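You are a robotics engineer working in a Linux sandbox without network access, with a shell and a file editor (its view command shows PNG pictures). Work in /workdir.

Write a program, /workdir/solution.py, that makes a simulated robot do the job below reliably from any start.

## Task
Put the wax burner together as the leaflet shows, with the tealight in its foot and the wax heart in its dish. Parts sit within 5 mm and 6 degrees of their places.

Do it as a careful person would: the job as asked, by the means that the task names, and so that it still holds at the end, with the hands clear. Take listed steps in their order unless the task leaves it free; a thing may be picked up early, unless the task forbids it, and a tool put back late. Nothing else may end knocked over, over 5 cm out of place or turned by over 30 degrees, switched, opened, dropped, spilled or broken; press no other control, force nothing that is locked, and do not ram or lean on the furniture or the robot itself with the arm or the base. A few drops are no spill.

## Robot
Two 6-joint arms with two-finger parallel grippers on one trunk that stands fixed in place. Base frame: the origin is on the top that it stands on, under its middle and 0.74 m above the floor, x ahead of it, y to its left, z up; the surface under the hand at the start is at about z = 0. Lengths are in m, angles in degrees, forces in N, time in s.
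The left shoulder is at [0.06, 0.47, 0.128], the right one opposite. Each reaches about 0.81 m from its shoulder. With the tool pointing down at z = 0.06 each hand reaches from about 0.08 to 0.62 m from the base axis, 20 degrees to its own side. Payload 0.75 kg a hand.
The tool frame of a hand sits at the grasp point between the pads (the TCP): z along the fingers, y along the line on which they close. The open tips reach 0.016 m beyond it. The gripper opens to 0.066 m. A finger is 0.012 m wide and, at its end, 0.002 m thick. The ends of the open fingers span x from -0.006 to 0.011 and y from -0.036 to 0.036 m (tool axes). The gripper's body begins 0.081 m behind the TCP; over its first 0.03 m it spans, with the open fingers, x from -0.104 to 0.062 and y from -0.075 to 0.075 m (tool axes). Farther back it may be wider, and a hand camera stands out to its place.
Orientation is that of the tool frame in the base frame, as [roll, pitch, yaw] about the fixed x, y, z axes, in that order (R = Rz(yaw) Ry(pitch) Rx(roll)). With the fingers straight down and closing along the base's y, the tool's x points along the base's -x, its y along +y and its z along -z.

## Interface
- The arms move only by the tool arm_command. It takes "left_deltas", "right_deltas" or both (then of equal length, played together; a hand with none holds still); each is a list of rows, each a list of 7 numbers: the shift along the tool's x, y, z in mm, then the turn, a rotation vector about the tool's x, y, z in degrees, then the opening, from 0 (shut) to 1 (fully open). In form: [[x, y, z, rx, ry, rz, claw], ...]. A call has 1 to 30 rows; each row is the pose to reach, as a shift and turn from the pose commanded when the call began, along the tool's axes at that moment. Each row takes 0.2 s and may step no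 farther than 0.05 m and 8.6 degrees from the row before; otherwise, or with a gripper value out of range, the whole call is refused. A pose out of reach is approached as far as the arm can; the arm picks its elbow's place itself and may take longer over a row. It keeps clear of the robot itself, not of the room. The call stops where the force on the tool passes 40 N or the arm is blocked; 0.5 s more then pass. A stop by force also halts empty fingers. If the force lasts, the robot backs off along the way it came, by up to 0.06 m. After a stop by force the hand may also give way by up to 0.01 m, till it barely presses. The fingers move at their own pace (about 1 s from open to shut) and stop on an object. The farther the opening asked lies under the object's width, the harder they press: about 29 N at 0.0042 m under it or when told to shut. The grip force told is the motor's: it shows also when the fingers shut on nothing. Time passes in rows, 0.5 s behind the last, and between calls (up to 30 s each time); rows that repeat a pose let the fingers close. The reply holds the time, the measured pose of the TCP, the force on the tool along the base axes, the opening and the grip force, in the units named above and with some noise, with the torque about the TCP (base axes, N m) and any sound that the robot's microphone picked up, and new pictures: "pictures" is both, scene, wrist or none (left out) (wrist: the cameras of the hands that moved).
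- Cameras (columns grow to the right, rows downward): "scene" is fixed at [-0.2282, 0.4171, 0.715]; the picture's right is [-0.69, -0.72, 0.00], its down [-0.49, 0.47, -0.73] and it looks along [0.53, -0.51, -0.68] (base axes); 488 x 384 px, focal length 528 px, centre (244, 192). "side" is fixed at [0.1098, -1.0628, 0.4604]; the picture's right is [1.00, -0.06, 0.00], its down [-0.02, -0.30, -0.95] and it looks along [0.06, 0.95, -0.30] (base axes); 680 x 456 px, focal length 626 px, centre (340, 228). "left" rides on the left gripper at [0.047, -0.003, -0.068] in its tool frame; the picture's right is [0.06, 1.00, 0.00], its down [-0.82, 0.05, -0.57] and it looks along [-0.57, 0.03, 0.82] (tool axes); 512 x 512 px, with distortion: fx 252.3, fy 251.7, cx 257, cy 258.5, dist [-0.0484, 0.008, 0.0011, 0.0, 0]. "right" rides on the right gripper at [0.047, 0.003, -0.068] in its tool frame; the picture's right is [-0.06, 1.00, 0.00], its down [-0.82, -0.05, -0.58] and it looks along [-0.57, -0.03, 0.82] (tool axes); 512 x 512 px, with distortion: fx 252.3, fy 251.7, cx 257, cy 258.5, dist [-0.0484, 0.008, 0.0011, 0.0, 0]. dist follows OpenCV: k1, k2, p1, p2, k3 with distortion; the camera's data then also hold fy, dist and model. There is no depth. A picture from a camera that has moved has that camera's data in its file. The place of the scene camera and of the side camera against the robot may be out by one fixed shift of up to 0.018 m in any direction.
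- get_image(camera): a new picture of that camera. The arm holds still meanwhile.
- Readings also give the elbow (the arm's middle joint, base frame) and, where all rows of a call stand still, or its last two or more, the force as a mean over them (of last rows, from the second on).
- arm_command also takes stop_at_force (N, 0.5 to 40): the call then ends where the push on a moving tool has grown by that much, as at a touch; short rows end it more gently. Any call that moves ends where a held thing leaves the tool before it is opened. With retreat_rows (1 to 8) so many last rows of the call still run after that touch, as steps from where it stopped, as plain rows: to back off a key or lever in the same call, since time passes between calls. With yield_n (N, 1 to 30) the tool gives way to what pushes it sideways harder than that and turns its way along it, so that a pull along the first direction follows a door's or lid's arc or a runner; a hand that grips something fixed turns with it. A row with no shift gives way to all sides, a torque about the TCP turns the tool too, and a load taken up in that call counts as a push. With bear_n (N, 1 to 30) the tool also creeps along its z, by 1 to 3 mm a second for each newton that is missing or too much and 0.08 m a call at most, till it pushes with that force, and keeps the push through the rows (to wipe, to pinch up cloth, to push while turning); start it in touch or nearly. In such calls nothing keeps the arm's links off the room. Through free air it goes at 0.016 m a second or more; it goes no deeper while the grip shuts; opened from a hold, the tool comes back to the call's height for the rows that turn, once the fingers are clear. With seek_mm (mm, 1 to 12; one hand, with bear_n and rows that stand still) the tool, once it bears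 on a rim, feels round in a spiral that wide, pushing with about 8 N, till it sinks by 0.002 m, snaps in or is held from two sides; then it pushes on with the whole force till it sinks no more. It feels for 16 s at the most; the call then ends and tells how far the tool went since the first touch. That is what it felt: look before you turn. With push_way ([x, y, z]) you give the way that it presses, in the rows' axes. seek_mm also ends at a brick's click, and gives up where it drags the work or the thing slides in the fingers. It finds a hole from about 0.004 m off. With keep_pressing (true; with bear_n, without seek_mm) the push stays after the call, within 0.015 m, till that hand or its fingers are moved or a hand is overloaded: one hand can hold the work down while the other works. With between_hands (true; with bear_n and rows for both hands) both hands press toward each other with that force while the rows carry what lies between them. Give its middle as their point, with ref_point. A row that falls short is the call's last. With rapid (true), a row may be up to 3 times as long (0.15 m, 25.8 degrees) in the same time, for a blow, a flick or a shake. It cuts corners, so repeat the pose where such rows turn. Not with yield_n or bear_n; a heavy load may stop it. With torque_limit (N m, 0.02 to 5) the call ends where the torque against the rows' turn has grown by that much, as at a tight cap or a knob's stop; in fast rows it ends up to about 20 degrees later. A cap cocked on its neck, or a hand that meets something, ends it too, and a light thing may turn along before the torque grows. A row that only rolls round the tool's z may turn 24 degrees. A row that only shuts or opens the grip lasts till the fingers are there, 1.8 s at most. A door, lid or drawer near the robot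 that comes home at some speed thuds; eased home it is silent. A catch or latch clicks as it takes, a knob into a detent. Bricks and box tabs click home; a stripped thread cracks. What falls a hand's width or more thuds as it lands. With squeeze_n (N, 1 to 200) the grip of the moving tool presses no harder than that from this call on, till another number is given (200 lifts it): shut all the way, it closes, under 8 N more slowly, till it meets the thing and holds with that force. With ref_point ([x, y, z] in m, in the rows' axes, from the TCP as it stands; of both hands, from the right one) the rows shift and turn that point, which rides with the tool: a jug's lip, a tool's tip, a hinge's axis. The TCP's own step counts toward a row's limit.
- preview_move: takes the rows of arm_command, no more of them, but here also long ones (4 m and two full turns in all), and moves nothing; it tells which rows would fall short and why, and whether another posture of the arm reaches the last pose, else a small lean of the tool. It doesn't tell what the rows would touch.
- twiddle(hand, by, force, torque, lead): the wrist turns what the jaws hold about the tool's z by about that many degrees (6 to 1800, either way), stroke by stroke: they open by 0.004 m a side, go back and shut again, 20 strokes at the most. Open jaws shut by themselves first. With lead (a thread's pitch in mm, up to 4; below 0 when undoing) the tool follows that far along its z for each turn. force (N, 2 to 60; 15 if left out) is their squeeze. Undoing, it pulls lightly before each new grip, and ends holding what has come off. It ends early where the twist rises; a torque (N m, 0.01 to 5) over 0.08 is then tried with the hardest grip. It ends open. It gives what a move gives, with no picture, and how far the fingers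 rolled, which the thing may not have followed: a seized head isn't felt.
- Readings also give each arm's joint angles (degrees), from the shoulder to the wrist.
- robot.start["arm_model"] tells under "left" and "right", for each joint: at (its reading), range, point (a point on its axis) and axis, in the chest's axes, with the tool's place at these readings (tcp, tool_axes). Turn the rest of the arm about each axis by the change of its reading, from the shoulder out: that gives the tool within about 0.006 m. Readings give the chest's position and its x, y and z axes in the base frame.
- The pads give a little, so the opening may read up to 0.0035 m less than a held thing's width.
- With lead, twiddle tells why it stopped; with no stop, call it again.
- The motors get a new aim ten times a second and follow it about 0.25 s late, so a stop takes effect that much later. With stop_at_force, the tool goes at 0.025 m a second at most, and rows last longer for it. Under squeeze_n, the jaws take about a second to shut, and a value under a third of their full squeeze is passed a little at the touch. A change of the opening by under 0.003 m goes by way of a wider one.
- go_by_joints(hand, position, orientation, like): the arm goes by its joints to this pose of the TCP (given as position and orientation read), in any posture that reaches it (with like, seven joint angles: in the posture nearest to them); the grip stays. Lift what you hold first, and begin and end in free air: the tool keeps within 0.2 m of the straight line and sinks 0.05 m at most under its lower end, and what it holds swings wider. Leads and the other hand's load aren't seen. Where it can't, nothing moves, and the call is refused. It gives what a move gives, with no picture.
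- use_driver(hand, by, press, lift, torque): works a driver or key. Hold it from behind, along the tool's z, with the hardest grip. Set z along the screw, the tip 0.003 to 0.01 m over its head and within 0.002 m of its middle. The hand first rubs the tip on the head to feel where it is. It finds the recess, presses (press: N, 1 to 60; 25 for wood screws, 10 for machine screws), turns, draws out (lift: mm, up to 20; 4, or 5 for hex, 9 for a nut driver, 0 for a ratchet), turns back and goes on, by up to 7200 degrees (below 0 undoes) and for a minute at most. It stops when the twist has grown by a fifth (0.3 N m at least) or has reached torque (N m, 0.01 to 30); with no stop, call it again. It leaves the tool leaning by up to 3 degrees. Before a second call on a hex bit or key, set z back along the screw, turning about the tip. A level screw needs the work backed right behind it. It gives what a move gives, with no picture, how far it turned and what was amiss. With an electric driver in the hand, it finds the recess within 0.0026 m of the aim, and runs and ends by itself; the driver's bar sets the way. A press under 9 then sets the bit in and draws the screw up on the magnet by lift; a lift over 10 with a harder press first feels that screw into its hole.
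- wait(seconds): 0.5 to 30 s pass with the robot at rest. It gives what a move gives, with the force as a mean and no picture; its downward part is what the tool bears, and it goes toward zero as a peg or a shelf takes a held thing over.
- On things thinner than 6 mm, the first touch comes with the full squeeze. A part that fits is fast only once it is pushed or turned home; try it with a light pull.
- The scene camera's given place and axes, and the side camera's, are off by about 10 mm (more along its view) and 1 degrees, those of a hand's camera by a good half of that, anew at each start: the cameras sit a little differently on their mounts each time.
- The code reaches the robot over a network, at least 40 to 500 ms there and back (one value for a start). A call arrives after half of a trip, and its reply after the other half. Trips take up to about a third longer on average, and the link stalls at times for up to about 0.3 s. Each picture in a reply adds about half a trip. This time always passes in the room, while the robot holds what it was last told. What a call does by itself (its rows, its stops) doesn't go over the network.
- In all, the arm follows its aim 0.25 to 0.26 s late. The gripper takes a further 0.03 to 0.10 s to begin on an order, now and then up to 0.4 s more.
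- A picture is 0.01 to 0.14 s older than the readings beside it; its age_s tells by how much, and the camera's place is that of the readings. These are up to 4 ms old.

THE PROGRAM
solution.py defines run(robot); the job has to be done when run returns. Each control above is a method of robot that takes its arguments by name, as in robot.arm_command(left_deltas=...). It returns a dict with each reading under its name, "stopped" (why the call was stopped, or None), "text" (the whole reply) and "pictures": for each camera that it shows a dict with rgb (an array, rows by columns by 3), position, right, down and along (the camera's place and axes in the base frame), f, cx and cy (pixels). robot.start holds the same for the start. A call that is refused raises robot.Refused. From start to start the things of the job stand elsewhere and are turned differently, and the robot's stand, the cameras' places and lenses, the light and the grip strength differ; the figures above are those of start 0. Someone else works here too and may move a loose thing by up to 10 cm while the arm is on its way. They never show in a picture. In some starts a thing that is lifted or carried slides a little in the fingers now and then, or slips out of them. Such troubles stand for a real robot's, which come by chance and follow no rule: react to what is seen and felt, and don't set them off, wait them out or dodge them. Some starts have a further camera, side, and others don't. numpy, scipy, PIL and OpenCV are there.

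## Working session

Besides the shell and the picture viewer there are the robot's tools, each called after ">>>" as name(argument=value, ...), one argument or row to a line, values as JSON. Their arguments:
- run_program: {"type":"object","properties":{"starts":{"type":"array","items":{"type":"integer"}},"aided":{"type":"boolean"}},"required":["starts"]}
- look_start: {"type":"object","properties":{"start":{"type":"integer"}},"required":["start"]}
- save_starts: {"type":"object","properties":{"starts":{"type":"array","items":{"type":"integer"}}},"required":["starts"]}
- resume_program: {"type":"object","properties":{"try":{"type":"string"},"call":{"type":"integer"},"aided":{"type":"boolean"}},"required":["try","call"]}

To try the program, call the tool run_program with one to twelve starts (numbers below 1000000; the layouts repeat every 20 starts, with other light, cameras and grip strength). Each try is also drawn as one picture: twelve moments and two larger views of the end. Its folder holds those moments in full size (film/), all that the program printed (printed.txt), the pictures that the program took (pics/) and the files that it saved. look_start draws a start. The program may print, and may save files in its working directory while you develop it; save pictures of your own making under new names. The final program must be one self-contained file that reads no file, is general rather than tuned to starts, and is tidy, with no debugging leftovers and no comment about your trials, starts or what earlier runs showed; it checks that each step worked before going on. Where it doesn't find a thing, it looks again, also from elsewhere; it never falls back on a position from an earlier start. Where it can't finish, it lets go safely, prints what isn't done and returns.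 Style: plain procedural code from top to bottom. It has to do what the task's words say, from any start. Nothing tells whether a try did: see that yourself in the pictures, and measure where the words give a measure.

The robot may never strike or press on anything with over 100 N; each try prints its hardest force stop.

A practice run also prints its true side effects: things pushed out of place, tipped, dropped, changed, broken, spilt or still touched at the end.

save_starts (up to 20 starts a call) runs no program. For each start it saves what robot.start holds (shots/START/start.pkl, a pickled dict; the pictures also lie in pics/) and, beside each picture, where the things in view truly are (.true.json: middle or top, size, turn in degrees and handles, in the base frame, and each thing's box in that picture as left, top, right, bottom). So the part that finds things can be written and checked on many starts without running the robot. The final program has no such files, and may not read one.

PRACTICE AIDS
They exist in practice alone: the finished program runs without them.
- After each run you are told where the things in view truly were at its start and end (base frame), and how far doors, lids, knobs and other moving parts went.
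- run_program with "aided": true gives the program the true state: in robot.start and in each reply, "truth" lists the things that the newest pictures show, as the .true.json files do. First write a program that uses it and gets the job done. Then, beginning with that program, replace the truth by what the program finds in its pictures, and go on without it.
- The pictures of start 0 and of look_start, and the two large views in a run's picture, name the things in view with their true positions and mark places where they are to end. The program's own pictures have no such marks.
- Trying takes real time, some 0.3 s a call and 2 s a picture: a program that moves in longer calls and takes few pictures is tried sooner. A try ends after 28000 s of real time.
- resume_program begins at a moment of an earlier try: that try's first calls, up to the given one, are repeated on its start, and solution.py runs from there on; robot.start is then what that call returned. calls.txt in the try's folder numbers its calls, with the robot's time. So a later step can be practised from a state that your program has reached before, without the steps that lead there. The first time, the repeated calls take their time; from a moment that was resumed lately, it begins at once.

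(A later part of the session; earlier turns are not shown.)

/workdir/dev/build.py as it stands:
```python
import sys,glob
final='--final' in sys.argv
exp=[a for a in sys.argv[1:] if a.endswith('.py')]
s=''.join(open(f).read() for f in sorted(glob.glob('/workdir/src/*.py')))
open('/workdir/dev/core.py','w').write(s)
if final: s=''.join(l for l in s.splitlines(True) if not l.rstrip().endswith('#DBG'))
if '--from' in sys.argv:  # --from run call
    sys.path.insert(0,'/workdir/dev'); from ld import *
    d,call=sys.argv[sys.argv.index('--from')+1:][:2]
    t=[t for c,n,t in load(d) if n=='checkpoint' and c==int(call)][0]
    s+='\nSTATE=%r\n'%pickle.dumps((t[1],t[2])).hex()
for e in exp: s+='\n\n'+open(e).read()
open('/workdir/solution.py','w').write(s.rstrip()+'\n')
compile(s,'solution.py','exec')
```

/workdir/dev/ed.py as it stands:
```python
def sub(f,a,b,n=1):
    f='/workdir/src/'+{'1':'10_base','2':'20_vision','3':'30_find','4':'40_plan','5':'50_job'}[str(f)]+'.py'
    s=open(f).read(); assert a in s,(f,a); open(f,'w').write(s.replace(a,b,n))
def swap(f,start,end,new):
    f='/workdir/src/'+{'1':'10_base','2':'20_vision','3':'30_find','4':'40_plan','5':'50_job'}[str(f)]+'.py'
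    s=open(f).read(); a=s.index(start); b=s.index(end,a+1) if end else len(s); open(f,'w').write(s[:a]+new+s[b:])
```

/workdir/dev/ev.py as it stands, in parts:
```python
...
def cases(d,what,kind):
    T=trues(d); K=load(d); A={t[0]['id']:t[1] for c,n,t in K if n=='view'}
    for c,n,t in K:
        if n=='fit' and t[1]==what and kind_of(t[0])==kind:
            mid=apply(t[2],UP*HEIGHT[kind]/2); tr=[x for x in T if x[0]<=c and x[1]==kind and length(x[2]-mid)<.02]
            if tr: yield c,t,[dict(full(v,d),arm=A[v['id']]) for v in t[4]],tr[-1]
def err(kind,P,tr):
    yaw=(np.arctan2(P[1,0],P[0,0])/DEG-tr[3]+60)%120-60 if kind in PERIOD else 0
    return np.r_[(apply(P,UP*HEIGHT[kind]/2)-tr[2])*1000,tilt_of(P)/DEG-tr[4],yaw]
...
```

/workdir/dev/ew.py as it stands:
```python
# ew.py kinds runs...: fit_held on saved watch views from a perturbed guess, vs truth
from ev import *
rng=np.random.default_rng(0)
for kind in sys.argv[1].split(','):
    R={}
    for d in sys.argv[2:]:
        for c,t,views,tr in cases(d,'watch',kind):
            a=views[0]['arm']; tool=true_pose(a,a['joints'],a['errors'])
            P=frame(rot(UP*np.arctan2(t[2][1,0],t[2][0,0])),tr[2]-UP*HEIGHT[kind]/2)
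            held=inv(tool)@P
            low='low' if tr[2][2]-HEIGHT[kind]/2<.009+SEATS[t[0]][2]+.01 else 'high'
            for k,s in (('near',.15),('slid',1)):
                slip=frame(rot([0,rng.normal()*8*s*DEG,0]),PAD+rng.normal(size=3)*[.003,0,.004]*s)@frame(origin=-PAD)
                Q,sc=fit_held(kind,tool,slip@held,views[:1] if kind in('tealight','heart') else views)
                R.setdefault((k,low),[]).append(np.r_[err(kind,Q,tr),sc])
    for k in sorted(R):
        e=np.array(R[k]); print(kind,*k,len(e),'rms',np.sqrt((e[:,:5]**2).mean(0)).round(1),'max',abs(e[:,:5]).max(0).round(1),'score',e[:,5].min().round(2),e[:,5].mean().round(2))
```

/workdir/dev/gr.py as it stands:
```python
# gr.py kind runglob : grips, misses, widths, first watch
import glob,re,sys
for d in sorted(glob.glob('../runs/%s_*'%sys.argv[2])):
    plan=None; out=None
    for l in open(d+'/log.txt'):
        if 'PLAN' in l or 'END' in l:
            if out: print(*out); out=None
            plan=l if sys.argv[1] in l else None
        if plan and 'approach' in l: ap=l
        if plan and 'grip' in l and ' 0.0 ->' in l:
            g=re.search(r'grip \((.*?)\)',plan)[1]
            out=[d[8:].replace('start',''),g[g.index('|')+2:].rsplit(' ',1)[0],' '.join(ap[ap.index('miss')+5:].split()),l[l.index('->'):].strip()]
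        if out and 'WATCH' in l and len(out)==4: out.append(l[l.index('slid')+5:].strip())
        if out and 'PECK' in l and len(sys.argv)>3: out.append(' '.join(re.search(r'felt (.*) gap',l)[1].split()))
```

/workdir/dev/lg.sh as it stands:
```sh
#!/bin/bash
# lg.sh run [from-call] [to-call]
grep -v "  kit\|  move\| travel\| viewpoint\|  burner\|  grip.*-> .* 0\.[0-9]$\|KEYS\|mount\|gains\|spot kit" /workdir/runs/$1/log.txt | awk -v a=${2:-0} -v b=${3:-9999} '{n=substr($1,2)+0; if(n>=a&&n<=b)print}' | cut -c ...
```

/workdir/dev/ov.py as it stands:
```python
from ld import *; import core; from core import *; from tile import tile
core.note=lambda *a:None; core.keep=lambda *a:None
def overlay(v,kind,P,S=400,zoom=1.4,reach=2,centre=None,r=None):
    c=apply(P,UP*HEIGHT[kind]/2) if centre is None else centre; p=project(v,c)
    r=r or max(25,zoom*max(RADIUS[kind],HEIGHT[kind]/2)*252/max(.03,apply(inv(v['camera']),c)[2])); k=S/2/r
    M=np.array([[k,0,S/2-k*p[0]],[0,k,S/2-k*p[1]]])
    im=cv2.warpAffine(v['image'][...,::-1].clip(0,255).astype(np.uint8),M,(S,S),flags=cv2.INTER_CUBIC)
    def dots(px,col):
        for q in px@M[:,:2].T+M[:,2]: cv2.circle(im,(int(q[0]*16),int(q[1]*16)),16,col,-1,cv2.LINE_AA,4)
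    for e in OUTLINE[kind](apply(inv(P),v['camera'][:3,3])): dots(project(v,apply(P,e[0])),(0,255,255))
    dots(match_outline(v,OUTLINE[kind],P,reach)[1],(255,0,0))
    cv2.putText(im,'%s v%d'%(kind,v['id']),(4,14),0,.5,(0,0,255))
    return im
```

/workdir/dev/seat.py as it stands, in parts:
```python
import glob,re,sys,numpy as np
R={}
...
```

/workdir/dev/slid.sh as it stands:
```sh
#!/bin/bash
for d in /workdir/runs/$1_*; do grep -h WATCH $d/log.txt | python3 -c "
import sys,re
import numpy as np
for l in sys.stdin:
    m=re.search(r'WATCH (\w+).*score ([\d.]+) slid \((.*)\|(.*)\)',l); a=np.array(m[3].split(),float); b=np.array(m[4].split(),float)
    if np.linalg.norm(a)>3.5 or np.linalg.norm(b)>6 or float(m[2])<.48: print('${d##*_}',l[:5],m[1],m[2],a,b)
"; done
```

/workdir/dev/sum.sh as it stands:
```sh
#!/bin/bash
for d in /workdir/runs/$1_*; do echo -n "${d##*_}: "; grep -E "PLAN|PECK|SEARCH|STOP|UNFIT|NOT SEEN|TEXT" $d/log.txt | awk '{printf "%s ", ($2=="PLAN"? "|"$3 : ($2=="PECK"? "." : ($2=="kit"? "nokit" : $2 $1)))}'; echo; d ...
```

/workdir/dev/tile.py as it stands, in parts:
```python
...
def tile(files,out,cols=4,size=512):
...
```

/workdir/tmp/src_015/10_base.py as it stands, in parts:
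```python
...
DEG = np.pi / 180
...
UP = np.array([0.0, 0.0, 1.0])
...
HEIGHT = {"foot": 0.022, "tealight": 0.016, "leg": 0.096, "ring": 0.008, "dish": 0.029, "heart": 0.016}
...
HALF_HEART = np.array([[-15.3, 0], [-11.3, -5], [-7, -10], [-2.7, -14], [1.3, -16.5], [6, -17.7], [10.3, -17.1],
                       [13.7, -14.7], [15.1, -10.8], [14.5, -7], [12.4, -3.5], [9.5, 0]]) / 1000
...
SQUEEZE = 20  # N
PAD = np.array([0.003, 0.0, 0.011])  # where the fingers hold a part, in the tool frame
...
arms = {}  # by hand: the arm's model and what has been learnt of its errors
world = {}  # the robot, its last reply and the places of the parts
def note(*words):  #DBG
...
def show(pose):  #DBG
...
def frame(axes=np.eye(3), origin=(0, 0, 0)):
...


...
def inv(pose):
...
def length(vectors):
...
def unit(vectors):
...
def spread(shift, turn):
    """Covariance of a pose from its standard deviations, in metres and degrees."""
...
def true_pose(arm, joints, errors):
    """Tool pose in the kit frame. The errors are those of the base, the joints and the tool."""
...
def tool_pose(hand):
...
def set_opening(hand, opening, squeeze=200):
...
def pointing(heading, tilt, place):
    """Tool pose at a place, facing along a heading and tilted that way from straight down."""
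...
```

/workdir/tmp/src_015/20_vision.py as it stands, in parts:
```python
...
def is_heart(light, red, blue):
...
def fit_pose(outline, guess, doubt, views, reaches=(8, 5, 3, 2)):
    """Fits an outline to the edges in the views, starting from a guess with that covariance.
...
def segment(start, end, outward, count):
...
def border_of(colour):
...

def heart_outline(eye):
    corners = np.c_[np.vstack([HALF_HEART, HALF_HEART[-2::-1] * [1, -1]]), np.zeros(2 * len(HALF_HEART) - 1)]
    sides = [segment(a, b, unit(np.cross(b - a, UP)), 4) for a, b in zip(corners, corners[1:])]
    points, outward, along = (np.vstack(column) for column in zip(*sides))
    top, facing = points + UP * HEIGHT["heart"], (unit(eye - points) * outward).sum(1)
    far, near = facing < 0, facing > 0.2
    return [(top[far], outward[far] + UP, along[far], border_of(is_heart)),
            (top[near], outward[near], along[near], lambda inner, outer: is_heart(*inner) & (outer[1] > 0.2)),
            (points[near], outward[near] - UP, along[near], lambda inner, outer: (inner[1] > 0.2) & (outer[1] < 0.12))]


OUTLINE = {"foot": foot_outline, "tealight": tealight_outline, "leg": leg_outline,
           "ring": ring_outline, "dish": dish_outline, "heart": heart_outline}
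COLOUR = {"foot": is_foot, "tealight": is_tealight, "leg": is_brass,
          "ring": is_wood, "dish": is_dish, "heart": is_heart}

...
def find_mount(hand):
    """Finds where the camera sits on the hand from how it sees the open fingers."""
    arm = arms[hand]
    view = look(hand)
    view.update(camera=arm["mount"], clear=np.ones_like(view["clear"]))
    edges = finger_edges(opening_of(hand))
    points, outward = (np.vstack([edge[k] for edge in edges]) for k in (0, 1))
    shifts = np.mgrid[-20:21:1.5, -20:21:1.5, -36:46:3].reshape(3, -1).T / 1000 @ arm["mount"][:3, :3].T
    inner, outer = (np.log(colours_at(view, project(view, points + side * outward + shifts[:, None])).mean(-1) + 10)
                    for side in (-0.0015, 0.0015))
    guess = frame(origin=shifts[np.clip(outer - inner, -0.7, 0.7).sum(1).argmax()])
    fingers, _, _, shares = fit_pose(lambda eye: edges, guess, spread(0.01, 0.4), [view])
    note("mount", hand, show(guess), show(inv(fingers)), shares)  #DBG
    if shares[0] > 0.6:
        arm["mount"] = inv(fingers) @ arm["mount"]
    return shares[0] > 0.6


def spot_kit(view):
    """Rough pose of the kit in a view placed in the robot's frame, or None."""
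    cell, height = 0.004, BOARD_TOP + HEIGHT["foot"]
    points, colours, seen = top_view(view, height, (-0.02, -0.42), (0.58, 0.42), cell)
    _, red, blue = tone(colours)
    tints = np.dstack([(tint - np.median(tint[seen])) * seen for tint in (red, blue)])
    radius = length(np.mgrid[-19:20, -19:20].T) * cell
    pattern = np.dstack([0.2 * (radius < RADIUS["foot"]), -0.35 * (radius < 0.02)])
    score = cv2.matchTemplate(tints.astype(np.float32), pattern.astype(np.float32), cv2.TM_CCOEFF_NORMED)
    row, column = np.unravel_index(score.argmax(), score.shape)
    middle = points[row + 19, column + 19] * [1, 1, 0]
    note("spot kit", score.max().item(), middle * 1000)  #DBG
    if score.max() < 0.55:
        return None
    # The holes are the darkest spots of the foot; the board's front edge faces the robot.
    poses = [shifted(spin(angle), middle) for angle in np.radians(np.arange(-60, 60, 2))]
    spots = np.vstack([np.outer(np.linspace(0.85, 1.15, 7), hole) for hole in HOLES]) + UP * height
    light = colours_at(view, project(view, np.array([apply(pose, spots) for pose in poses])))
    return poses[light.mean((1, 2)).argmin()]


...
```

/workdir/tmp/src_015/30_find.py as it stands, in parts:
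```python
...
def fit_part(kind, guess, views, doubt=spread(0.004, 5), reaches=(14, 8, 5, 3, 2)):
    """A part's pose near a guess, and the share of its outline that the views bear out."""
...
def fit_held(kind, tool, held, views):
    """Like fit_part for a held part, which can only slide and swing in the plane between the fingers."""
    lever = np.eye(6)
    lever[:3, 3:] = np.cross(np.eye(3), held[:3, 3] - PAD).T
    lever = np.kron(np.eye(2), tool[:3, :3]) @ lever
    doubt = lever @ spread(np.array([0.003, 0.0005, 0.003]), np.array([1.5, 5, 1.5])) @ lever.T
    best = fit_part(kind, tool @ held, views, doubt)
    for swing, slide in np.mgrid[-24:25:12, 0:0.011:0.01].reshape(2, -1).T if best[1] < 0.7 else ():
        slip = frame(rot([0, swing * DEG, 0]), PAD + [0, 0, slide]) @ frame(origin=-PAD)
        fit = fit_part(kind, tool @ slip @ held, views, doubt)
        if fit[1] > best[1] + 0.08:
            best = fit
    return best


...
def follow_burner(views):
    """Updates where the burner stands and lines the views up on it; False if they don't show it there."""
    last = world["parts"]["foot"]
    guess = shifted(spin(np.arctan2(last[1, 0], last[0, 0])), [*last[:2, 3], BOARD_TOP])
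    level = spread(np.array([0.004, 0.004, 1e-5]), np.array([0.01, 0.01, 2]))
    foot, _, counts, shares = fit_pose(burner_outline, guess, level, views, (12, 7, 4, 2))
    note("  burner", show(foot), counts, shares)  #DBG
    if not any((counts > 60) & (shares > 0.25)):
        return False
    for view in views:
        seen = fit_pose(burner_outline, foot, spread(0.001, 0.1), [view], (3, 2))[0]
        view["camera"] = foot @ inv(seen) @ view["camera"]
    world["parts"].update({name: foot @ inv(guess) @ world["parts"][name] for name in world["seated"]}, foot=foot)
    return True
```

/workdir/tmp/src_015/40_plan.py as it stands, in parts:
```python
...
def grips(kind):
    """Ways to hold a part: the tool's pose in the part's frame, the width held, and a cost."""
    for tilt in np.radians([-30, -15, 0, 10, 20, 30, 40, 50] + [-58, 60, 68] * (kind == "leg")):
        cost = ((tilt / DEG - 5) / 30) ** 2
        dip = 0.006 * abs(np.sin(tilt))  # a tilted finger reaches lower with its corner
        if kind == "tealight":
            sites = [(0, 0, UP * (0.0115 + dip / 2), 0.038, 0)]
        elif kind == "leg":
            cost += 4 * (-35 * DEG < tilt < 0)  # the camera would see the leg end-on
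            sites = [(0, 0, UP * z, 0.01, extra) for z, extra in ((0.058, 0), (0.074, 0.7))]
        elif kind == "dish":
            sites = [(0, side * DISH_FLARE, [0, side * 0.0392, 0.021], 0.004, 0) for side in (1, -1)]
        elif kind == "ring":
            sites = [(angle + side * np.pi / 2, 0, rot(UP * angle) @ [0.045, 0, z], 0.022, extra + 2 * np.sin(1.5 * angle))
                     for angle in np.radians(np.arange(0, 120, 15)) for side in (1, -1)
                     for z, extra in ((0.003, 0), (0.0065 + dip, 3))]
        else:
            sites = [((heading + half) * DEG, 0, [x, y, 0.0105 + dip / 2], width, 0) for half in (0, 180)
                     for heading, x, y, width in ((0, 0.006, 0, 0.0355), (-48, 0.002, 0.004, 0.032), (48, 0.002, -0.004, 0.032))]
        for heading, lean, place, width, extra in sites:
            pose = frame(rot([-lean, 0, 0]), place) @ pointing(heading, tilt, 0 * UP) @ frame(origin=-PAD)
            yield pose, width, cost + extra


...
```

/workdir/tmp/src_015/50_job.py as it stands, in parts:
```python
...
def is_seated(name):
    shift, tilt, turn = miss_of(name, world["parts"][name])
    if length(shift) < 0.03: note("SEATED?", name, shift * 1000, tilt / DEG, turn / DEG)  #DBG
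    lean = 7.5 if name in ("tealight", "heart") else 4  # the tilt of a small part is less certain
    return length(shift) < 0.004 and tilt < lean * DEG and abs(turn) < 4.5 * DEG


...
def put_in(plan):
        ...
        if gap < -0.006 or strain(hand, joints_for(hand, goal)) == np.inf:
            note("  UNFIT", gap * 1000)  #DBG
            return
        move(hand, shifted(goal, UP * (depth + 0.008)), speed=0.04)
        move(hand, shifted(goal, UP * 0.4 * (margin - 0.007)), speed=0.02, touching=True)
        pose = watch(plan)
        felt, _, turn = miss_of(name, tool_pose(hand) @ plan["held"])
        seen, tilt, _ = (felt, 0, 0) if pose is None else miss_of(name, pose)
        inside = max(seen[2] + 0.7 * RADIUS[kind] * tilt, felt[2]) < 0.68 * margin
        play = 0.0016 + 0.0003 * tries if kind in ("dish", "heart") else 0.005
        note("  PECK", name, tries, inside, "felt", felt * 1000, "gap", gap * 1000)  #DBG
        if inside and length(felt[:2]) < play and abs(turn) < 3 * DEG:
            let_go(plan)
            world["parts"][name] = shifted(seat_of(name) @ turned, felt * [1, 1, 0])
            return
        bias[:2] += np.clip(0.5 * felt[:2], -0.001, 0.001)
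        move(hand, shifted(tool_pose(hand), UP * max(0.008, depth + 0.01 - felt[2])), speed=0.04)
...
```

View /workdir/tmp/t.png

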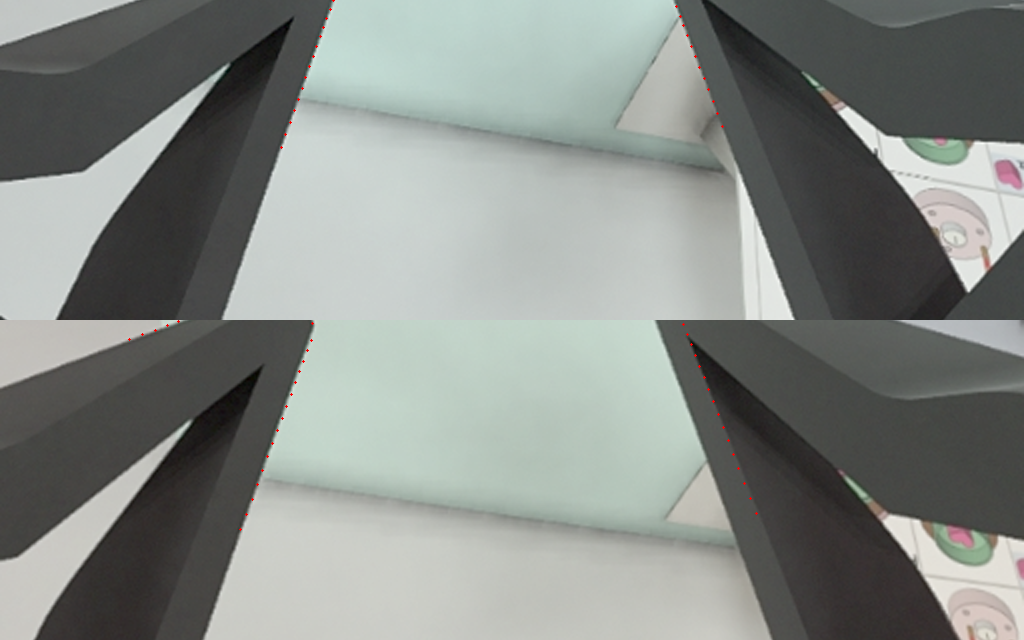

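```bash
cd /workdir/dev && export OMP_NUM_THREADS=1 && python3 - <<'E'
from ed import *
swap(2,"    guess = frame(origin=shifts[np.clip","def spot_kit",'''    likely = shifts[np.argsort(np.clip(outer - inner, -0.7, 0.7).sum(1))[-20:]]
    fits = [fit_pose(lambda eye: edges, frame(origin=shift), spread(0.01, 0.4), [view]) for shift in likely]
    fingers, _, _, shares = max(fits, key=lambda fit: fit[3][0])
    note("mount", hand, show(inv(fingers)), shares)  #DBG
    if shares[0] > 0.85:
        arm["mount"] = inv(fingers) @ arm["mount"]
    return shares[0] > 0.85


''')
sub(2,'''    far, near = facing < 0, facing > 0.2
''','''    far, near = facing < 0.03, facing > 0.2
''')
sub(2,"(points[near], outward[near] - UP, along[near], lambda","(points[~far], outward[~far] - UP, along[~far], lambda")
sub(3,'''    if not any((counts > 60) & (shares > 0.25)):''','''    if counts.max() < 50:''')
sub(3,"foot, _, counts, shares = fit_pose(burner_outline, guess","foot, _, counts, _ = fit_pose(burner_outline, guess")
sub(3,'note("  burner", show(foot), counts, shares)','note("  burner", show(foot), counts)')
sub(3,'''    doubt = lever @ spread(np.array([0.003, 0.0005, 0.003]), np.array([1.5, 5, 1.5])) @ lever.T
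''','''    twist = 6 if kind == "heart" else 1.5  # the heart settles on its curved flanks
    doubt = lever @ spread(np.array([0.003, 0.0005, 0.003]), np.array([1.5, 5, twist])) @ lever.T
''')
sub(3,"which can only slide and swing in the plane between the fingers.","which mainly slides and swings in the plane between the fingers.")
sub(4,"[0, side * 0.0392, 0.021], 0.004, 0)","[0, side * 0.0392, 0.021 + dip], 0.004, 0)")
sub(5,'''    lean = 7.5 if name in ("tealight", "heart") else 4  # the tilt of a small part is less certain
    return length(shift) < 0.004 and tilt < lean * DEG and abs(turn) < 4.5 * DEG''','''    return length(shift) < 0.004 and tilt < 5 * DEG and abs(turn) < 4 * DEG''')
sub(5,"< 0.68 * margin","< (0.54 + 0.04 * tries) * margin")
E
python3 build.py; R=$(cd ../runs; ls -d 01[45]_* | grep -v "t22\|t33"); python3 ew.py heart $R > ../tmp/a.txt & python3 ev.py inspect heart $R > ../tmp/b.txt; wait; cat ../tmp/a.txt ../tmp/b.txt; python3 - <<'E'
from ev import *
for c,t,views,tr in cases('015_start31','watch','heart'):
    a=views[0]['arm']; tool=true_pose(a,a['joints'],a['errors'])
    held=inv(frame(origin=[.006,0,.0105])@pointing(0,0,0*UP)@frame(origin=-PAD))
    Q,s=fit_held('heart',tool,held,views[:1]); print(err('heart',Q,tr).round(1),s)
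E
```

```text
heart near high 19 rms [0.7 0.4 0.8 1.2 0.9] max [1.  0.8 1.9 1.9 1.7] score 0.72 0.9
heart near low 18 rms [1.3 0.6 0.9 2.2 0.9] max [3.1 1.5 3.4 7.9 2.4] score 0.41 0.77
heart slid high 19 rms [0.7 0.5 1.  5.4 1.2] max [ 1.1  0.8  3.3 22.6  3.2] score 0.73 0.89
heart slid low 18 rms [1.5 0.7 1.  2.  1. ] max [3.2 1.5 3.5 6.8 2.3] score 0.42 0.77
heart new high 39 rms [0.4 0.4 0.4 2.  1.5] max [0.9 0.9 1.5 3.7 6.2] score 0.62 0.8
heart old high 39 rms [0.4 0.4 0.4 2.  1.5] max [0.9 1.  1.3 3.1 6.4] score 0.63 0.86
[ 1.2  3.7 -9.2 10.  11.1] 0.2252873563218391
[-0.5 -0.1  1.6  0.7  0.3] 0.9672131147540983
[ 0.6 -1.2  1.4 -2.6 -0.1] 0.9333333333333333
```

```bash
cd /workdir/dev && export OMP_NUM_THREADS=1 && python3 - <<'E'
from ev import *; import os
ims=[]
for d in sorted(os.listdir('../runs')):
    if d[:3] not in('014','015') or d[-3:] in('t22','t33'): continue
    for c,t,views,tr in cases(d,'watch','heart'):
        a=views[0]['arm']; tool=true_pose(a,a['joints'],a['errors'])
        Q,s=fit_held('heart',tool,inv(tool)@t[2],views[:1]); e=err('heart',Q,tr)
        if s<.6 or length(e[:3])>2.6 or abs(e[3])>4: print(d,c,e.round(1),round(s,2)); ims.append(overlay(views[0],'heart',Q,300,1.5))
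    for c,t,views,tr in cases(d,'inspect','heart'):
        Q,s=fit_part('heart',t[2],views,spread(.008,10)); e=err('heart',Q,tr)
        if s<.66 or abs(e[4])>2: print('insp',d,c,e.round(1),round(s,2),tr[4]); ims+=[overlay(v,'heart',Q,300,1.5) for v in views]*(tr[4]<5)
tile(ims[:12],'../tmp/t.png',4,300)
E
```

```text
014_start1 247 [-3.  -1.  -3.2  2.2  0.2] 0.54
014_start18 245 [ 0.3 -0.4  2.4  5.   1.3] 0.97
014_start19 242 [ 2.7  0.5 -0.1 -0.1 -0.1] 0.6
014_start4 266 [ 2.7 -0.1 -0.9 -0.2 -0.3] 0.52
insp 014_start4 246 [-0.1  0.2  0.2  0.6 -5.5] 0.79 29.0
014_start9 262 [-0.1  0.   1.4 -1.4  0.2] 0.4
015_start20 274 [-1.1 -0.1  0.1  0.3 -0. ] 0.56
insp 015_start23 237 [-0.4 -0.8  0.5  2.4 -6.3] 0.9 22.0
015_start31 292 [-0.5  0.   1.8  6.4  1.9] 0.77
015_start31 296 [ 1.2 -1.  -0.4 -6.   1.3] 0.87
insp 015_start31 305 [ 0.5 -0.9  1.5  0.6 -0.1] 0.62 0.0
insp 015_start34 231 [-0.2  0.3  0.1  1.8 -0.6] 0.64 0.0
insp 015_start34 265 [-0.3 -0.2  0.5  2.9  0.5] 0.65 0.0
```

View /workdir/tmp/t.png

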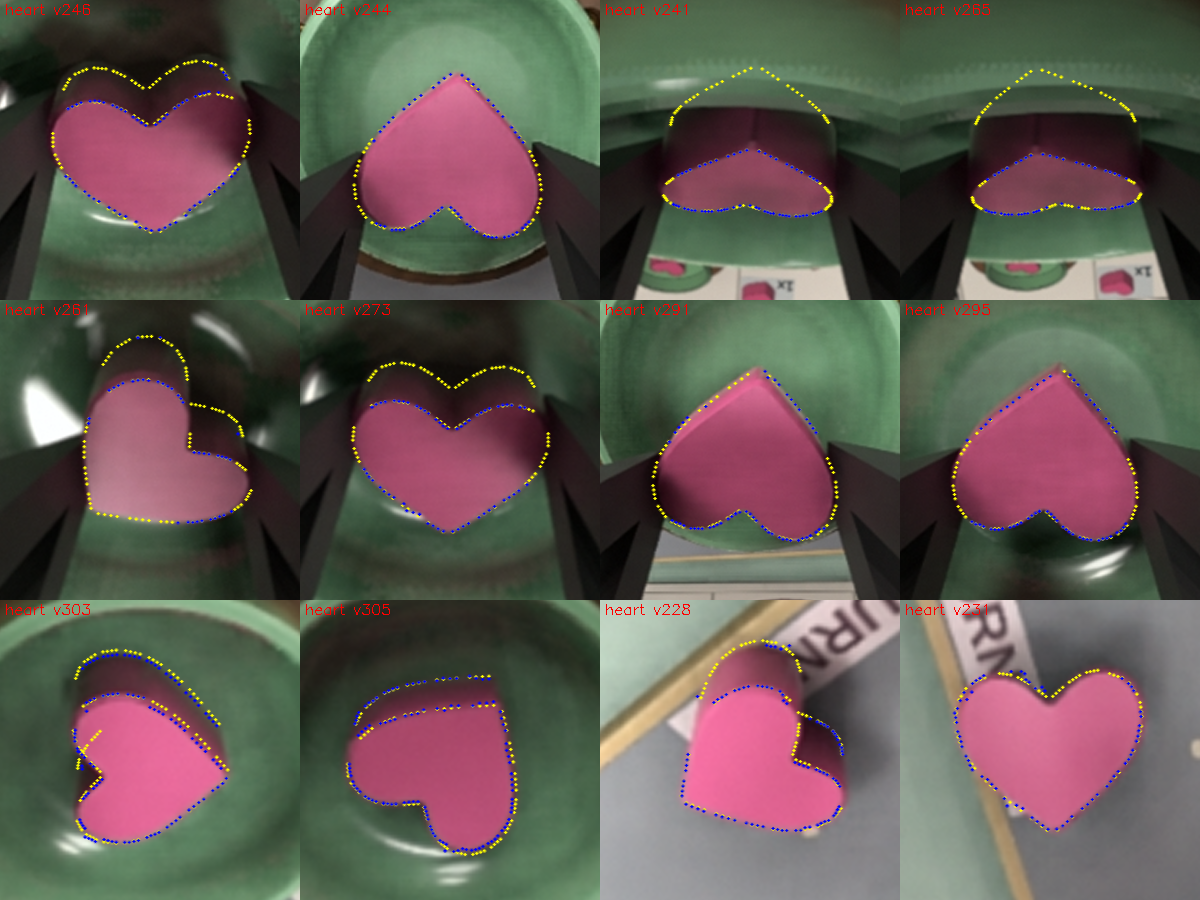

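```bash
cd /workdir/dev && export OMP_NUM_THREADS=1 && python3 - <<'E'
from ed import *
swap(2,"def heart_outline","OUTLINE = ",'''def heart_outline(eye):
    def pink(inner, outer):
        return (inner[1] > 0.2) & (outer[1] < 0.12)

    corners = np.c_[np.vstack([HALF_HEART, HALF_HEART[-2::-1] * [1, -1]]), np.zeros(2 * len(HALF_HEART) - 1)]
    sides = [segment(a, b, unit(np.cross(b - a, UP)), 4) for a, b in zip(corners, corners[1:])]
    points, outward, along = (np.vstack(column) for column in zip(*sides))
    top, facing = points + UP * HEIGHT["heart"], (unit(eye - points) * outward).sum(1)
    far, near = facing < 0.03, facing > 0.2
    return [(top[far], outward[far] + UP, along[far], lambda *tones: pink(*tones) | border_of(is_heart)(*tones)),
            (top[near], outward[near], along[near], lambda inner, outer: is_heart(*inner) & (outer[1] > 0.2)),
            (points[~far], outward[~far] - UP, along[~far], pink)]


''')
E
cat > exp_drop.py <<'E'
# test only: drops parts once in mid-carry. hundreds digit of the start picks the parts
import os
_n = int(os.getcwd().split("start")[-1]) if "start" in os.getcwd() else 100
_rng = np.random.default_rng(_n)
_drop = {1: ["tealight", "ring", "dish", "heart"], 2: ["leg 1", "leg 2", "leg 3"], 3: ["ring", "heart"], 4: ["dish", "heart"], 5: []}[_n // 100 % 10]
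_send, _travel, _armed = send, travel, []
def travel(hand, goal, load=np.zeros((0, 4))):
    if len(load) and world["load"]["name"] in _drop:
        _drop.remove(world["load"]["name"]); _armed.append(1)
    _travel(hand, goal, load)
def send(hand, commands, **o):
    if not _armed: return _send(hand, commands, **o)
    _armed.clear(); k = int(_rng.integers(1, len(commands) - 2)); _send(hand, commands[:k], **o); arm = arms[hand]
    note("DROP", world["load"]["name"], k, len(commands), show(tool_pose(hand) @ world["load"]["held"]))
    set_opening(hand, world["load"]["width"] + .014); set_opening(hand, 0, SQUEEZE)
    arm.update(stopped=True); raise InterruptedError("dropped")
E
python3 build.py exp_drop.py; sed -i 's/PLAN|PECK/DROP|PLAN|PECK/; s/|NOT SEEN//' sum.sh
```

```text
(no output)
```

>>> run_program(
  starts=[100,106,113,201,207,212],
  aided=true,
)

```text
start 100: the program ran to its end; ended at 954 s after 362 calls; force stops 0; side effects: none; picture: runs/016_start100/film.png
truly, at the start (base frame, m): white tealight middle [0.28, -0.239, 0.017], turned 4.0 degrees; brass leg middle [0.203, 0.17, 0.058], turned -90.0 degrees; brass leg middle [0.203, 0.225, 0.058], turned -90.0 degrees; brass leg middle [0.203, 0.28, 0.058], turned -90.0 degrees; wooden ring middle [0.323, 0.225, 0.027], turned -60.0 degrees; green wax dish middle [0.289, -0.161, 0.024], turned 91.0 degrees; large pink wax heart middle [0.163, -0.039, 0.017], turned -38.0 degrees; burner foot middle [0.273, 0.04, 0.02], turned -90.0 degrees; wax burner leaflet middle [0.531, 0.049, 0.133], turned -91.0 degrees; wax burner board middle [0.273, 0.04, 0.013], turned -90.0 degrees
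truly, at the end (base frame, m): white tealight middle [0.274, 0.04, 0.032], turned 18.0 degrees; brass leg middle [0.25, 0.0, 0.065], turned -90.0 degrees; brass leg middle [0.319, 0.04, 0.065], turned -90.0 degrees; brass leg middle [0.25, 0.08, 0.065], turned -90.0 degrees; wooden ring middle [0.273, 0.04, 0.107], turned -90.0 degrees; green wax dish middle [0.272, 0.04, 0.116], turned 104.0 degrees; large pink wax heart middle [0.272, 0.039, 0.115], turned -89.0 degrees; burner foot middle [0.273, 0.04, 0.02], turned -90.0 degrees; wax burner board middle [0.273, 0.04, 0.013], turned -90.0 degrees; wax burner leaflet middle [0.531, 0.049, 0.133], turned -91.0 degrees
The wax burner is put together.

start 106: the program ran to its end; ended at 1120 s after 404 calls; force stops 0; side effects: none; picture: runs/016_start106/film.png
truly, at the start (base frame, m): white tealight middle [0.104, 0.196, 0.017], turned 121.0 degrees; brass leg middle [0.153, 0.17, 0.058], turned -90.0 degrees; brass leg middle [0.153, 0.225, 0.058], turned -90.0 degrees; brass leg middle [0.153, 0.28, 0.058], turned -90.0 degrees; wooden ring middle [0.273, 0.225, 0.027], turned -60.0 degrees; green wax dish middle [0.316, -0.089, 0.024], turned -96.0 degrees; large pink wax heart middle [0.115, -0.158, 0.017], turned 58.0 degrees; burner foot middle [0.223, 0.04, 0.02], turned -90.0 degrees; wax burner board middle [0.223, 0.04, 0.013], turned -90.0 degrees; wax burner leaflet middle [0.475, -0.032, 0.133], turned -90.0 degrees
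truly, at the end (base frame, m): white tealight middle [0.223, 0.04, 0.032], turned 19.0 degrees; brass leg middle [0.2, 0.001, 0.065], turned -90.0 degrees; brass leg middle [0.269, 0.04, 0.065], turned -75.0 degrees; brass leg middle [0.2, 0.08, 0.065], turned -105.0 degrees; wooden ring middle [0.223, 0.041, 0.107], turned -90.0 degrees; green wax dish middle [0.224, 0.041, 0.116], turned -75.0 degrees; large pink wax heart middle [0.223, 0.04, 0.115], turned -89.0 degrees; wax burner leaflet middle [0.475, -0.032, 0.133], turned -90.0 degrees; burner foot middle [0.223, 0.041, 0.02], turned -90.0 degrees; wax burner board middle [0.223, 0.04, 0.013], turned -90.0 degrees
The wax burner is put together.

start 113: the program ran to its end; ended at 1660 s after 629 calls; force stops 0; side effects: none; picture: runs/016_start113/film.png
truly, at the start (base frame, m): white tealight middle [0.159, -0.005, 0.017], turned -30.0 degrees; brass leg middle [0.203, 0.22, 0.058], turned -90.0 degrees; brass leg middle [0.203, 0.275, 0.058], turned -90.0 degrees; brass leg middle [0.203, 0.33, 0.058], turned -90.0 degrees; wooden ring middle [0.323, 0.275, 0.027], turned -60.0 degrees; green wax dish middle [0.338, -0.18, 0.024], turned 66.0 degrees; large pink wax heart middle [0.109, 0.098, 0.008], turned -33.0 degrees; burner foot middle [0.273, 0.09, 0.02], turned -90.0 degrees; wax burner board middle [0.273, 0.09, 0.013], turned -90.0 degrees; wax burner leaflet middle [0.526, 0.111, 0.133], turned -91.0 degrees
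truly, at the end (base frame, m): white tealight middle [0.274, 0.09, 0.032], turned -31.0 degrees; brass leg middle [0.249, 0.047, 0.065], turned -103.0 degrees; brass leg middle [0.322, 0.09, 0.065], turned -91.0 degrees; brass leg middle [0.252, 0.133, 0.065], turned -120.0 degrees; wooden ring middle [0.263, 0.096, 0.075], turned -112.0 degrees; green wax dish middle [0.271, 0.085, 0.084], turned 37.0 degrees; large pink wax heart middle [0.109, 0.098, 0.008], turned -33.0 degrees; burner foot middle [0.274, 0.09, 0.02], turned -90.0 degrees; wax burner board middle [0.273, 0.09, 0.013], turned -90.0 degrees; wax burner leaflet middle [0.526, 0.111, 0.133], turned -91.0 degrees
Not put in place: dish, heart

start 201: the program ran to its end; ended at 614 s after 210 calls; force stops 0; side effects: none; picture: runs/016_start201/film.png
truly, at the start (base frame, m): white tealight middle [0.343, 0.104, 0.017], turned 64.0 degrees; brass leg middle [0.153, 0.17, 0.058], turned -90.0 degrees; brass leg middle [0.153, 0.225, 0.058], turned -90.0 degrees; brass leg middle [0.153, 0.28, 0.058], turned -90.0 degrees; wooden ring middle [0.273, 0.225, 0.027], turned -60.0 degrees; green wax dish middle [0.232, -0.267, 0.022], turned -147.0 degrees; large pink wax heart middle [0.113, -0.216, 0.017], turned 121.0 degrees; burner foot middle [0.223, 0.04, 0.02], turned -90.0 degrees; wax burner board middle [0.223, 0.04, 0.013], turned -90.0 degrees; wax burner leaflet middle [0.483, 0.04, 0.133], turned -90.0 degrees
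truly, at the end (base frame, m): white tealight middle [0.222, 0.04, 0.032], turned 49.0 degrees; brass leg middle [0.2, 0.0, 0.065], turned -89.0 degrees; brass leg middle [0.382, 0.004, 0.005], turned 0.0 degrees; brass leg middle [0.153, 0.28, 0.058], turned -90.0 degrees; wooden ring middle [0.273, 0.225, 0.027], turned -60.0 degrees; green wax dish middle [0.232, -0.267, 0.022], turned -147.0 degrees; large pink wax heart middle [0.113, -0.216, 0.017], turned 121.0 degrees; burner foot middle [0.223, 0.04, 0.02], turned -90.0 degrees; wax burner leaflet middle [0.483, 0.04, 0.133], turned -90.0 degrees; wax burner board middle [0.223, 0.04, 0.013], turned -90.0 degrees
Not put in place: leg 2, leg 3, ring, dish, heart

start 207: the program ran to its end; ended at 762 s after 247 calls; force stops 0; side effects: none; picture: runs/016_start207/film.png
truly, at the start (base frame, m): white tealight middle [0.138, 0.042, 0.015], turned -120.0 degrees; brass leg middle [0.203, 0.07, 0.058], turned -90.0 degrees; brass leg middle [0.203, 0.125, 0.058], turned -90.0 degrees; brass leg middle [0.203, 0.18, 0.058], turned -90.0 degrees; wooden ring middle [0.323, 0.125, 0.027], turned -60.0 degrees; green wax dish middle [0.293, -0.29, 0.024], turned -76.0 degrees; large pink wax heart middle [0.184, -0.353, 0.017], turned -92.0 degrees; burner foot middle [0.273, -0.06, 0.02], turned -90.0 degrees; wax burner board middle [0.273, -0.06, 0.013], turned -90.0 degrees; wax burner leaflet middle [0.529, -0.052, 0.133], turned -91.0 degrees
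truly, at the end (base frame, m): white tealight middle [0.274, -0.06, 0.032], turned -81.0 degrees; brass leg middle [0.25, -0.1, 0.065], turned -106.0 degrees; brass leg middle [0.241, 0.132, 0.014], turned -8.0 degrees; brass leg middle [0.203, 0.18, 0.058], turned -90.0 degrees; wooden ring middle [0.323, 0.125, 0.027], turned -60.0 degrees; green wax dish middle [0.293, -0.29, 0.024], turned -76.0 degrees; large pink wax heart middle [0.184, -0.353, 0.017], turned -92.0 degrees; burner foot middle [0.273, -0.06, 0.02], turned -90.0 degrees; wax burner board middle [0.273, -0.06, 0.013], turned -90.0 degrees; wax burner leaflet middle [0.529, -0.052, 0.133], turned -91.0 degrees
Not put in place: leg 2, leg 3, ring, dish, heart

start 212: the program ran to its end; ended at 672 s after 232 calls; force stops 0; side effects: none; picture: runs/016_start212/film.png
truly, at the start (base frame, m): white tealight middle [0.397, -0.073, 0.017], turned -89.0 degrees; brass leg middle [0.203, 0.12, 0.058], turned -90.0 degrees; brass leg middle [0.203, 0.175, 0.058], turned -90.0 degrees; brass leg middle [0.203, 0.23, 0.058], turned -90.0 degrees; wooden ring middle [0.323, 0.175, 0.027], turned -60.0 degrees; green wax dish middle [0.353, -0.187, 0.024], turned 28.0 degrees; large pink wax heart middle [0.197, -0.146, 0.017], turned 135.0 degrees; burner foot middle [0.273, -0.01, 0.02], turned -90.0 degrees; wax burner board middle [0.273, -0.01, 0.013], turned -90.0 degrees; wax burner leaflet middle [0.533, -0.01, 0.133], turned -90.0 degrees
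truly, at the end (base frame, m): white tealight middle [0.274, -0.009, 0.032], turned -90.0 degrees; brass leg middle [0.25, -0.049, 0.065], turned -74.0 degrees; brass leg middle [0.224, 0.107, 0.014], turned -170.0 degrees; brass leg middle [0.203, 0.23, 0.058], turned -90.0 degrees; wooden ring middle [0.323, 0.176, 0.027], turned -60.0 degrees; green wax dish middle [0.353, -0.187, 0.024], turned 28.0 degrees; large pink wax heart middle [0.197, -0.146, 0.017], turned 135.0 degrees; burner foot middle [0.273, -0.01, 0.02], turned -90.0 degrees; wax burner board middle [0.273, -0.01, 0.013], turned -90.0 degrees; wax burner leaflet middle [0.533, -0.01, 0.133], turned -90.0 degrees
Not put in place: leg 2, leg 3, ring, dish, heart
```

```bash
cd /workdir/dev; ./sum.sh 016 | sed 's/SEARCH/S/g' | cut -c1-330; for s in 201 207 212; do echo $s; W=175 ./lg.sh 016_start$s 70 | grep -E "DROP|INSPECT|SEARCH|PLAN|PECK|UNFIT|grip" | head -19 | tail -17| sed 's/ take .*//'; done
```

```text
start100: |tealight DROP[45] STOP[47] |tealight . |leg . |leg . |leg . |ring DROP[199] STOP[201] |ring . |dish DROP[256] STOP[258] |dish . |heart DROP[312] TEXT[313] STOP[314] S[325] |heart . 
start106: |tealight DROP[45] TEXT[46] STOP[47] |tealight . . . . UNFIT[104] |tealight . |leg . |leg . |leg . |ring DROP[271] STOP[273] |dish DROP[298] TEXT[299] STOP[300] |dish . S[345] |heart DROP[359] STOP[361] |heart . 
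start113: |tealight DROP[46] STOP[48] |tealight . . . . |leg . |leg . |leg . |ring DROP[224] STOP[226] |ring . |dish DROP[281] STOP[283] |dish . . . . . . . |dish . . . . . . UNFIT[438] |dish . . . . . S[513] S[515] S[517] S[519] S[521] S[523] S[526] S[529] S[532] S[535] |dish . S[578] S[580] S[582] S[584] S[590] S[593] S[596] S
start201: |tealight . |leg DROP[78] STOP[80] |leg . |leg DROP[135] STOP[137] S[148] 
start207: |tealight UNFIT[50] |tealight . |leg DROP[114] STOP[116] |leg . |leg DROP[172] STOP[174] S[185] 
start212: |tealight . . . |leg DROP[91] STOP[93] |leg . |leg DROP[151] STOP[153] S[164] 
201
[80]   grip left 0.0 -> 0.0 8.9
[89] INSPECT leg 1 (-62.8 102.4 9.6 | 0.0 -0.1 -75.1) 0.95
[93] PLAN leg 1 left 0.03 grip (1.0 0.0 69.4 | -180.0 10.0 180.0)
[101]   grip left 0.0 -> 8.7 20.2
[111]   PECK leg 1 0 True felt [0.16 0.38 2.01] gap 28.78
[120] INSPECT leg 1 (-22.9 -39.9 17.3 | -0.1 -0.1 -74.9) 0.95
[125] INSPECT leg 2 (-70.0 185.2 11.0 | 0.1 -0.1 0.0) 0.86
[125] PLAN leg 2 left 0.06 grip (3.0 0.0 69.0 | -180.0 0.0 180.0)
[133]   grip left 0.0 -> 8.6 20.1
[135] DROP leg 2 23 26 (45.4 2.7 46.2 | 0.5 0.3 -60.1)
[146] INSPECT leg 2 (45.1 1.9 17.0 | 0.4 0.4 -60.1) 0.0
[148] SEARCH leg 2 [45.1  1.9  0. ] 0.86 (157.6 12.5 7.3 | 91.6 0.8 -0.2)
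[152] INSPECT leg 2 (158.4 12.2 5.9 | 90.3 0.1 -0.2) 0.82
[160] INSPECT leg 2 (158.3 11.9 6.0 | 90.4 0.1 -0.2) 0.8
[168] INSPECT leg 2 (158.3 11.6 5.9 | 90.4 0.1 -0.2) 0.8
[176] INSPECT leg 2 (158.3 11.4 6.1 | 90.6 0.1 -0.2) 0.79
[184] INSPECT leg 2 (158.4 11.6 5.9 | 90.3 0.1 -0.2) 0.79
207
[99] INSPECT tealight (0.9 0.6 23.2 | 1.9 0.1 -75.0) 0.97
[104] INSPECT leg 1 (-69.8 130.2 10.9 | 0.1 0.0 0.0) 0.96
[104] PLAN leg 1 right 0.05 grip (1.0 0.0 69.4 | -180.0 10.0 180.0)
[112]   grip right 0.0 -> 8.9 20.4
[114] DROP leg 1 3 25 (-69.9 131.0 63.9 | -0.2 0.2 74.8)
[116]   grip right 0.0 -> 0.1 16.9
[127] INSPECT leg 1 (-70.3 130.0 10.8 | 0.0 0.0 74.9) 0.96
[131] PLAN leg 1 right 0.05 grip (1.0 0.0 69.4 | -180.0 10.0 180.0)
[139]   grip right 0.0 -> 8.7 21.1
[148]   PECK leg 1 0 True felt [0.18 0.   2.33] gap 30.98
[156] INSPECT leg 1 (-23.0 -40.0 17.6 | -0.1 0.1 60.0) 0.93
[162] INSPECT leg 2 (-69.1 185.2 11.1 | 0.7 -5.4 0.0) 0.95
[162] PLAN leg 2 right 0.39 grip (-0.9 0.0 69.4 | -180.0 20.0 180.0)
[170]   grip right 0.0 -> 8.7 20.6
[172] DROP leg 2 8 29 (-39.4 139.7 49.8 | -0.2 -3.8 75.4)
[174]   grip right 0.0 -> 0.0 16.5
[183] INSPECT leg 2 (-37.3 166.2 1.5 | 4.7 7.1 75.4) 0.2
212
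[79] PLAN leg 1 left 0.03 grip (1.0 0.0 69.4 | -180.0 10.0 180.0)
[89]   grip left 0.0 -> 8.6 19.2
[91] DROP leg 1 1 25 (-71.4 132.3 40.3 | 0.5 0.1 -75.2)
[93]   grip left 0.0 -> 9.0 19.5
[104] INSPECT leg 1 (-180.6 152.1 0.8 | 0.1 0.1 -74.8) 0.94
[109] PLAN leg 1 left 0.04 grip (1.0 0.0 69.4 | -180.0 10.0 180.0)
[117]   grip left 0.0 -> 8.9 20.0
[127]   PECK leg 1 0 True felt [ 0.08 -0.23  2.22] gap 29.57
[136] INSPECT leg 1 (-22.8 -40.0 17.5 | -0.1 0.0 -75.1) 0.94
[141] INSPECT leg 2 (-69.9 185.3 10.9 | 0.1 -0.0 0.0) 0.94
[141] PLAN leg 2 left 0.04 grip (1.0 0.0 69.4 | -180.0 10.0 180.0)
[149]   grip left 0.0 -> 8.9 19.8
[151] DROP leg 2 14 26 (3.4 66.6 53.2 | 0.2 0.4 -60.5)
[153]   grip left 0.0 -> 0.1 10.3
[162] INSPECT leg 2 (3.4 66.1 9.0 | 0.1 0.4 -60.3) 0.0
[164] SEARCH leg 2 [ 3.41 66.07  0.  ] 0.92 (-41.1 69.4 12.8 | -90.4 -10.4 -10.4)
[168] INSPECT leg 2 (-40.4 69.5 13.7 | -89.3 -10.4 -10.2) 0.81
```

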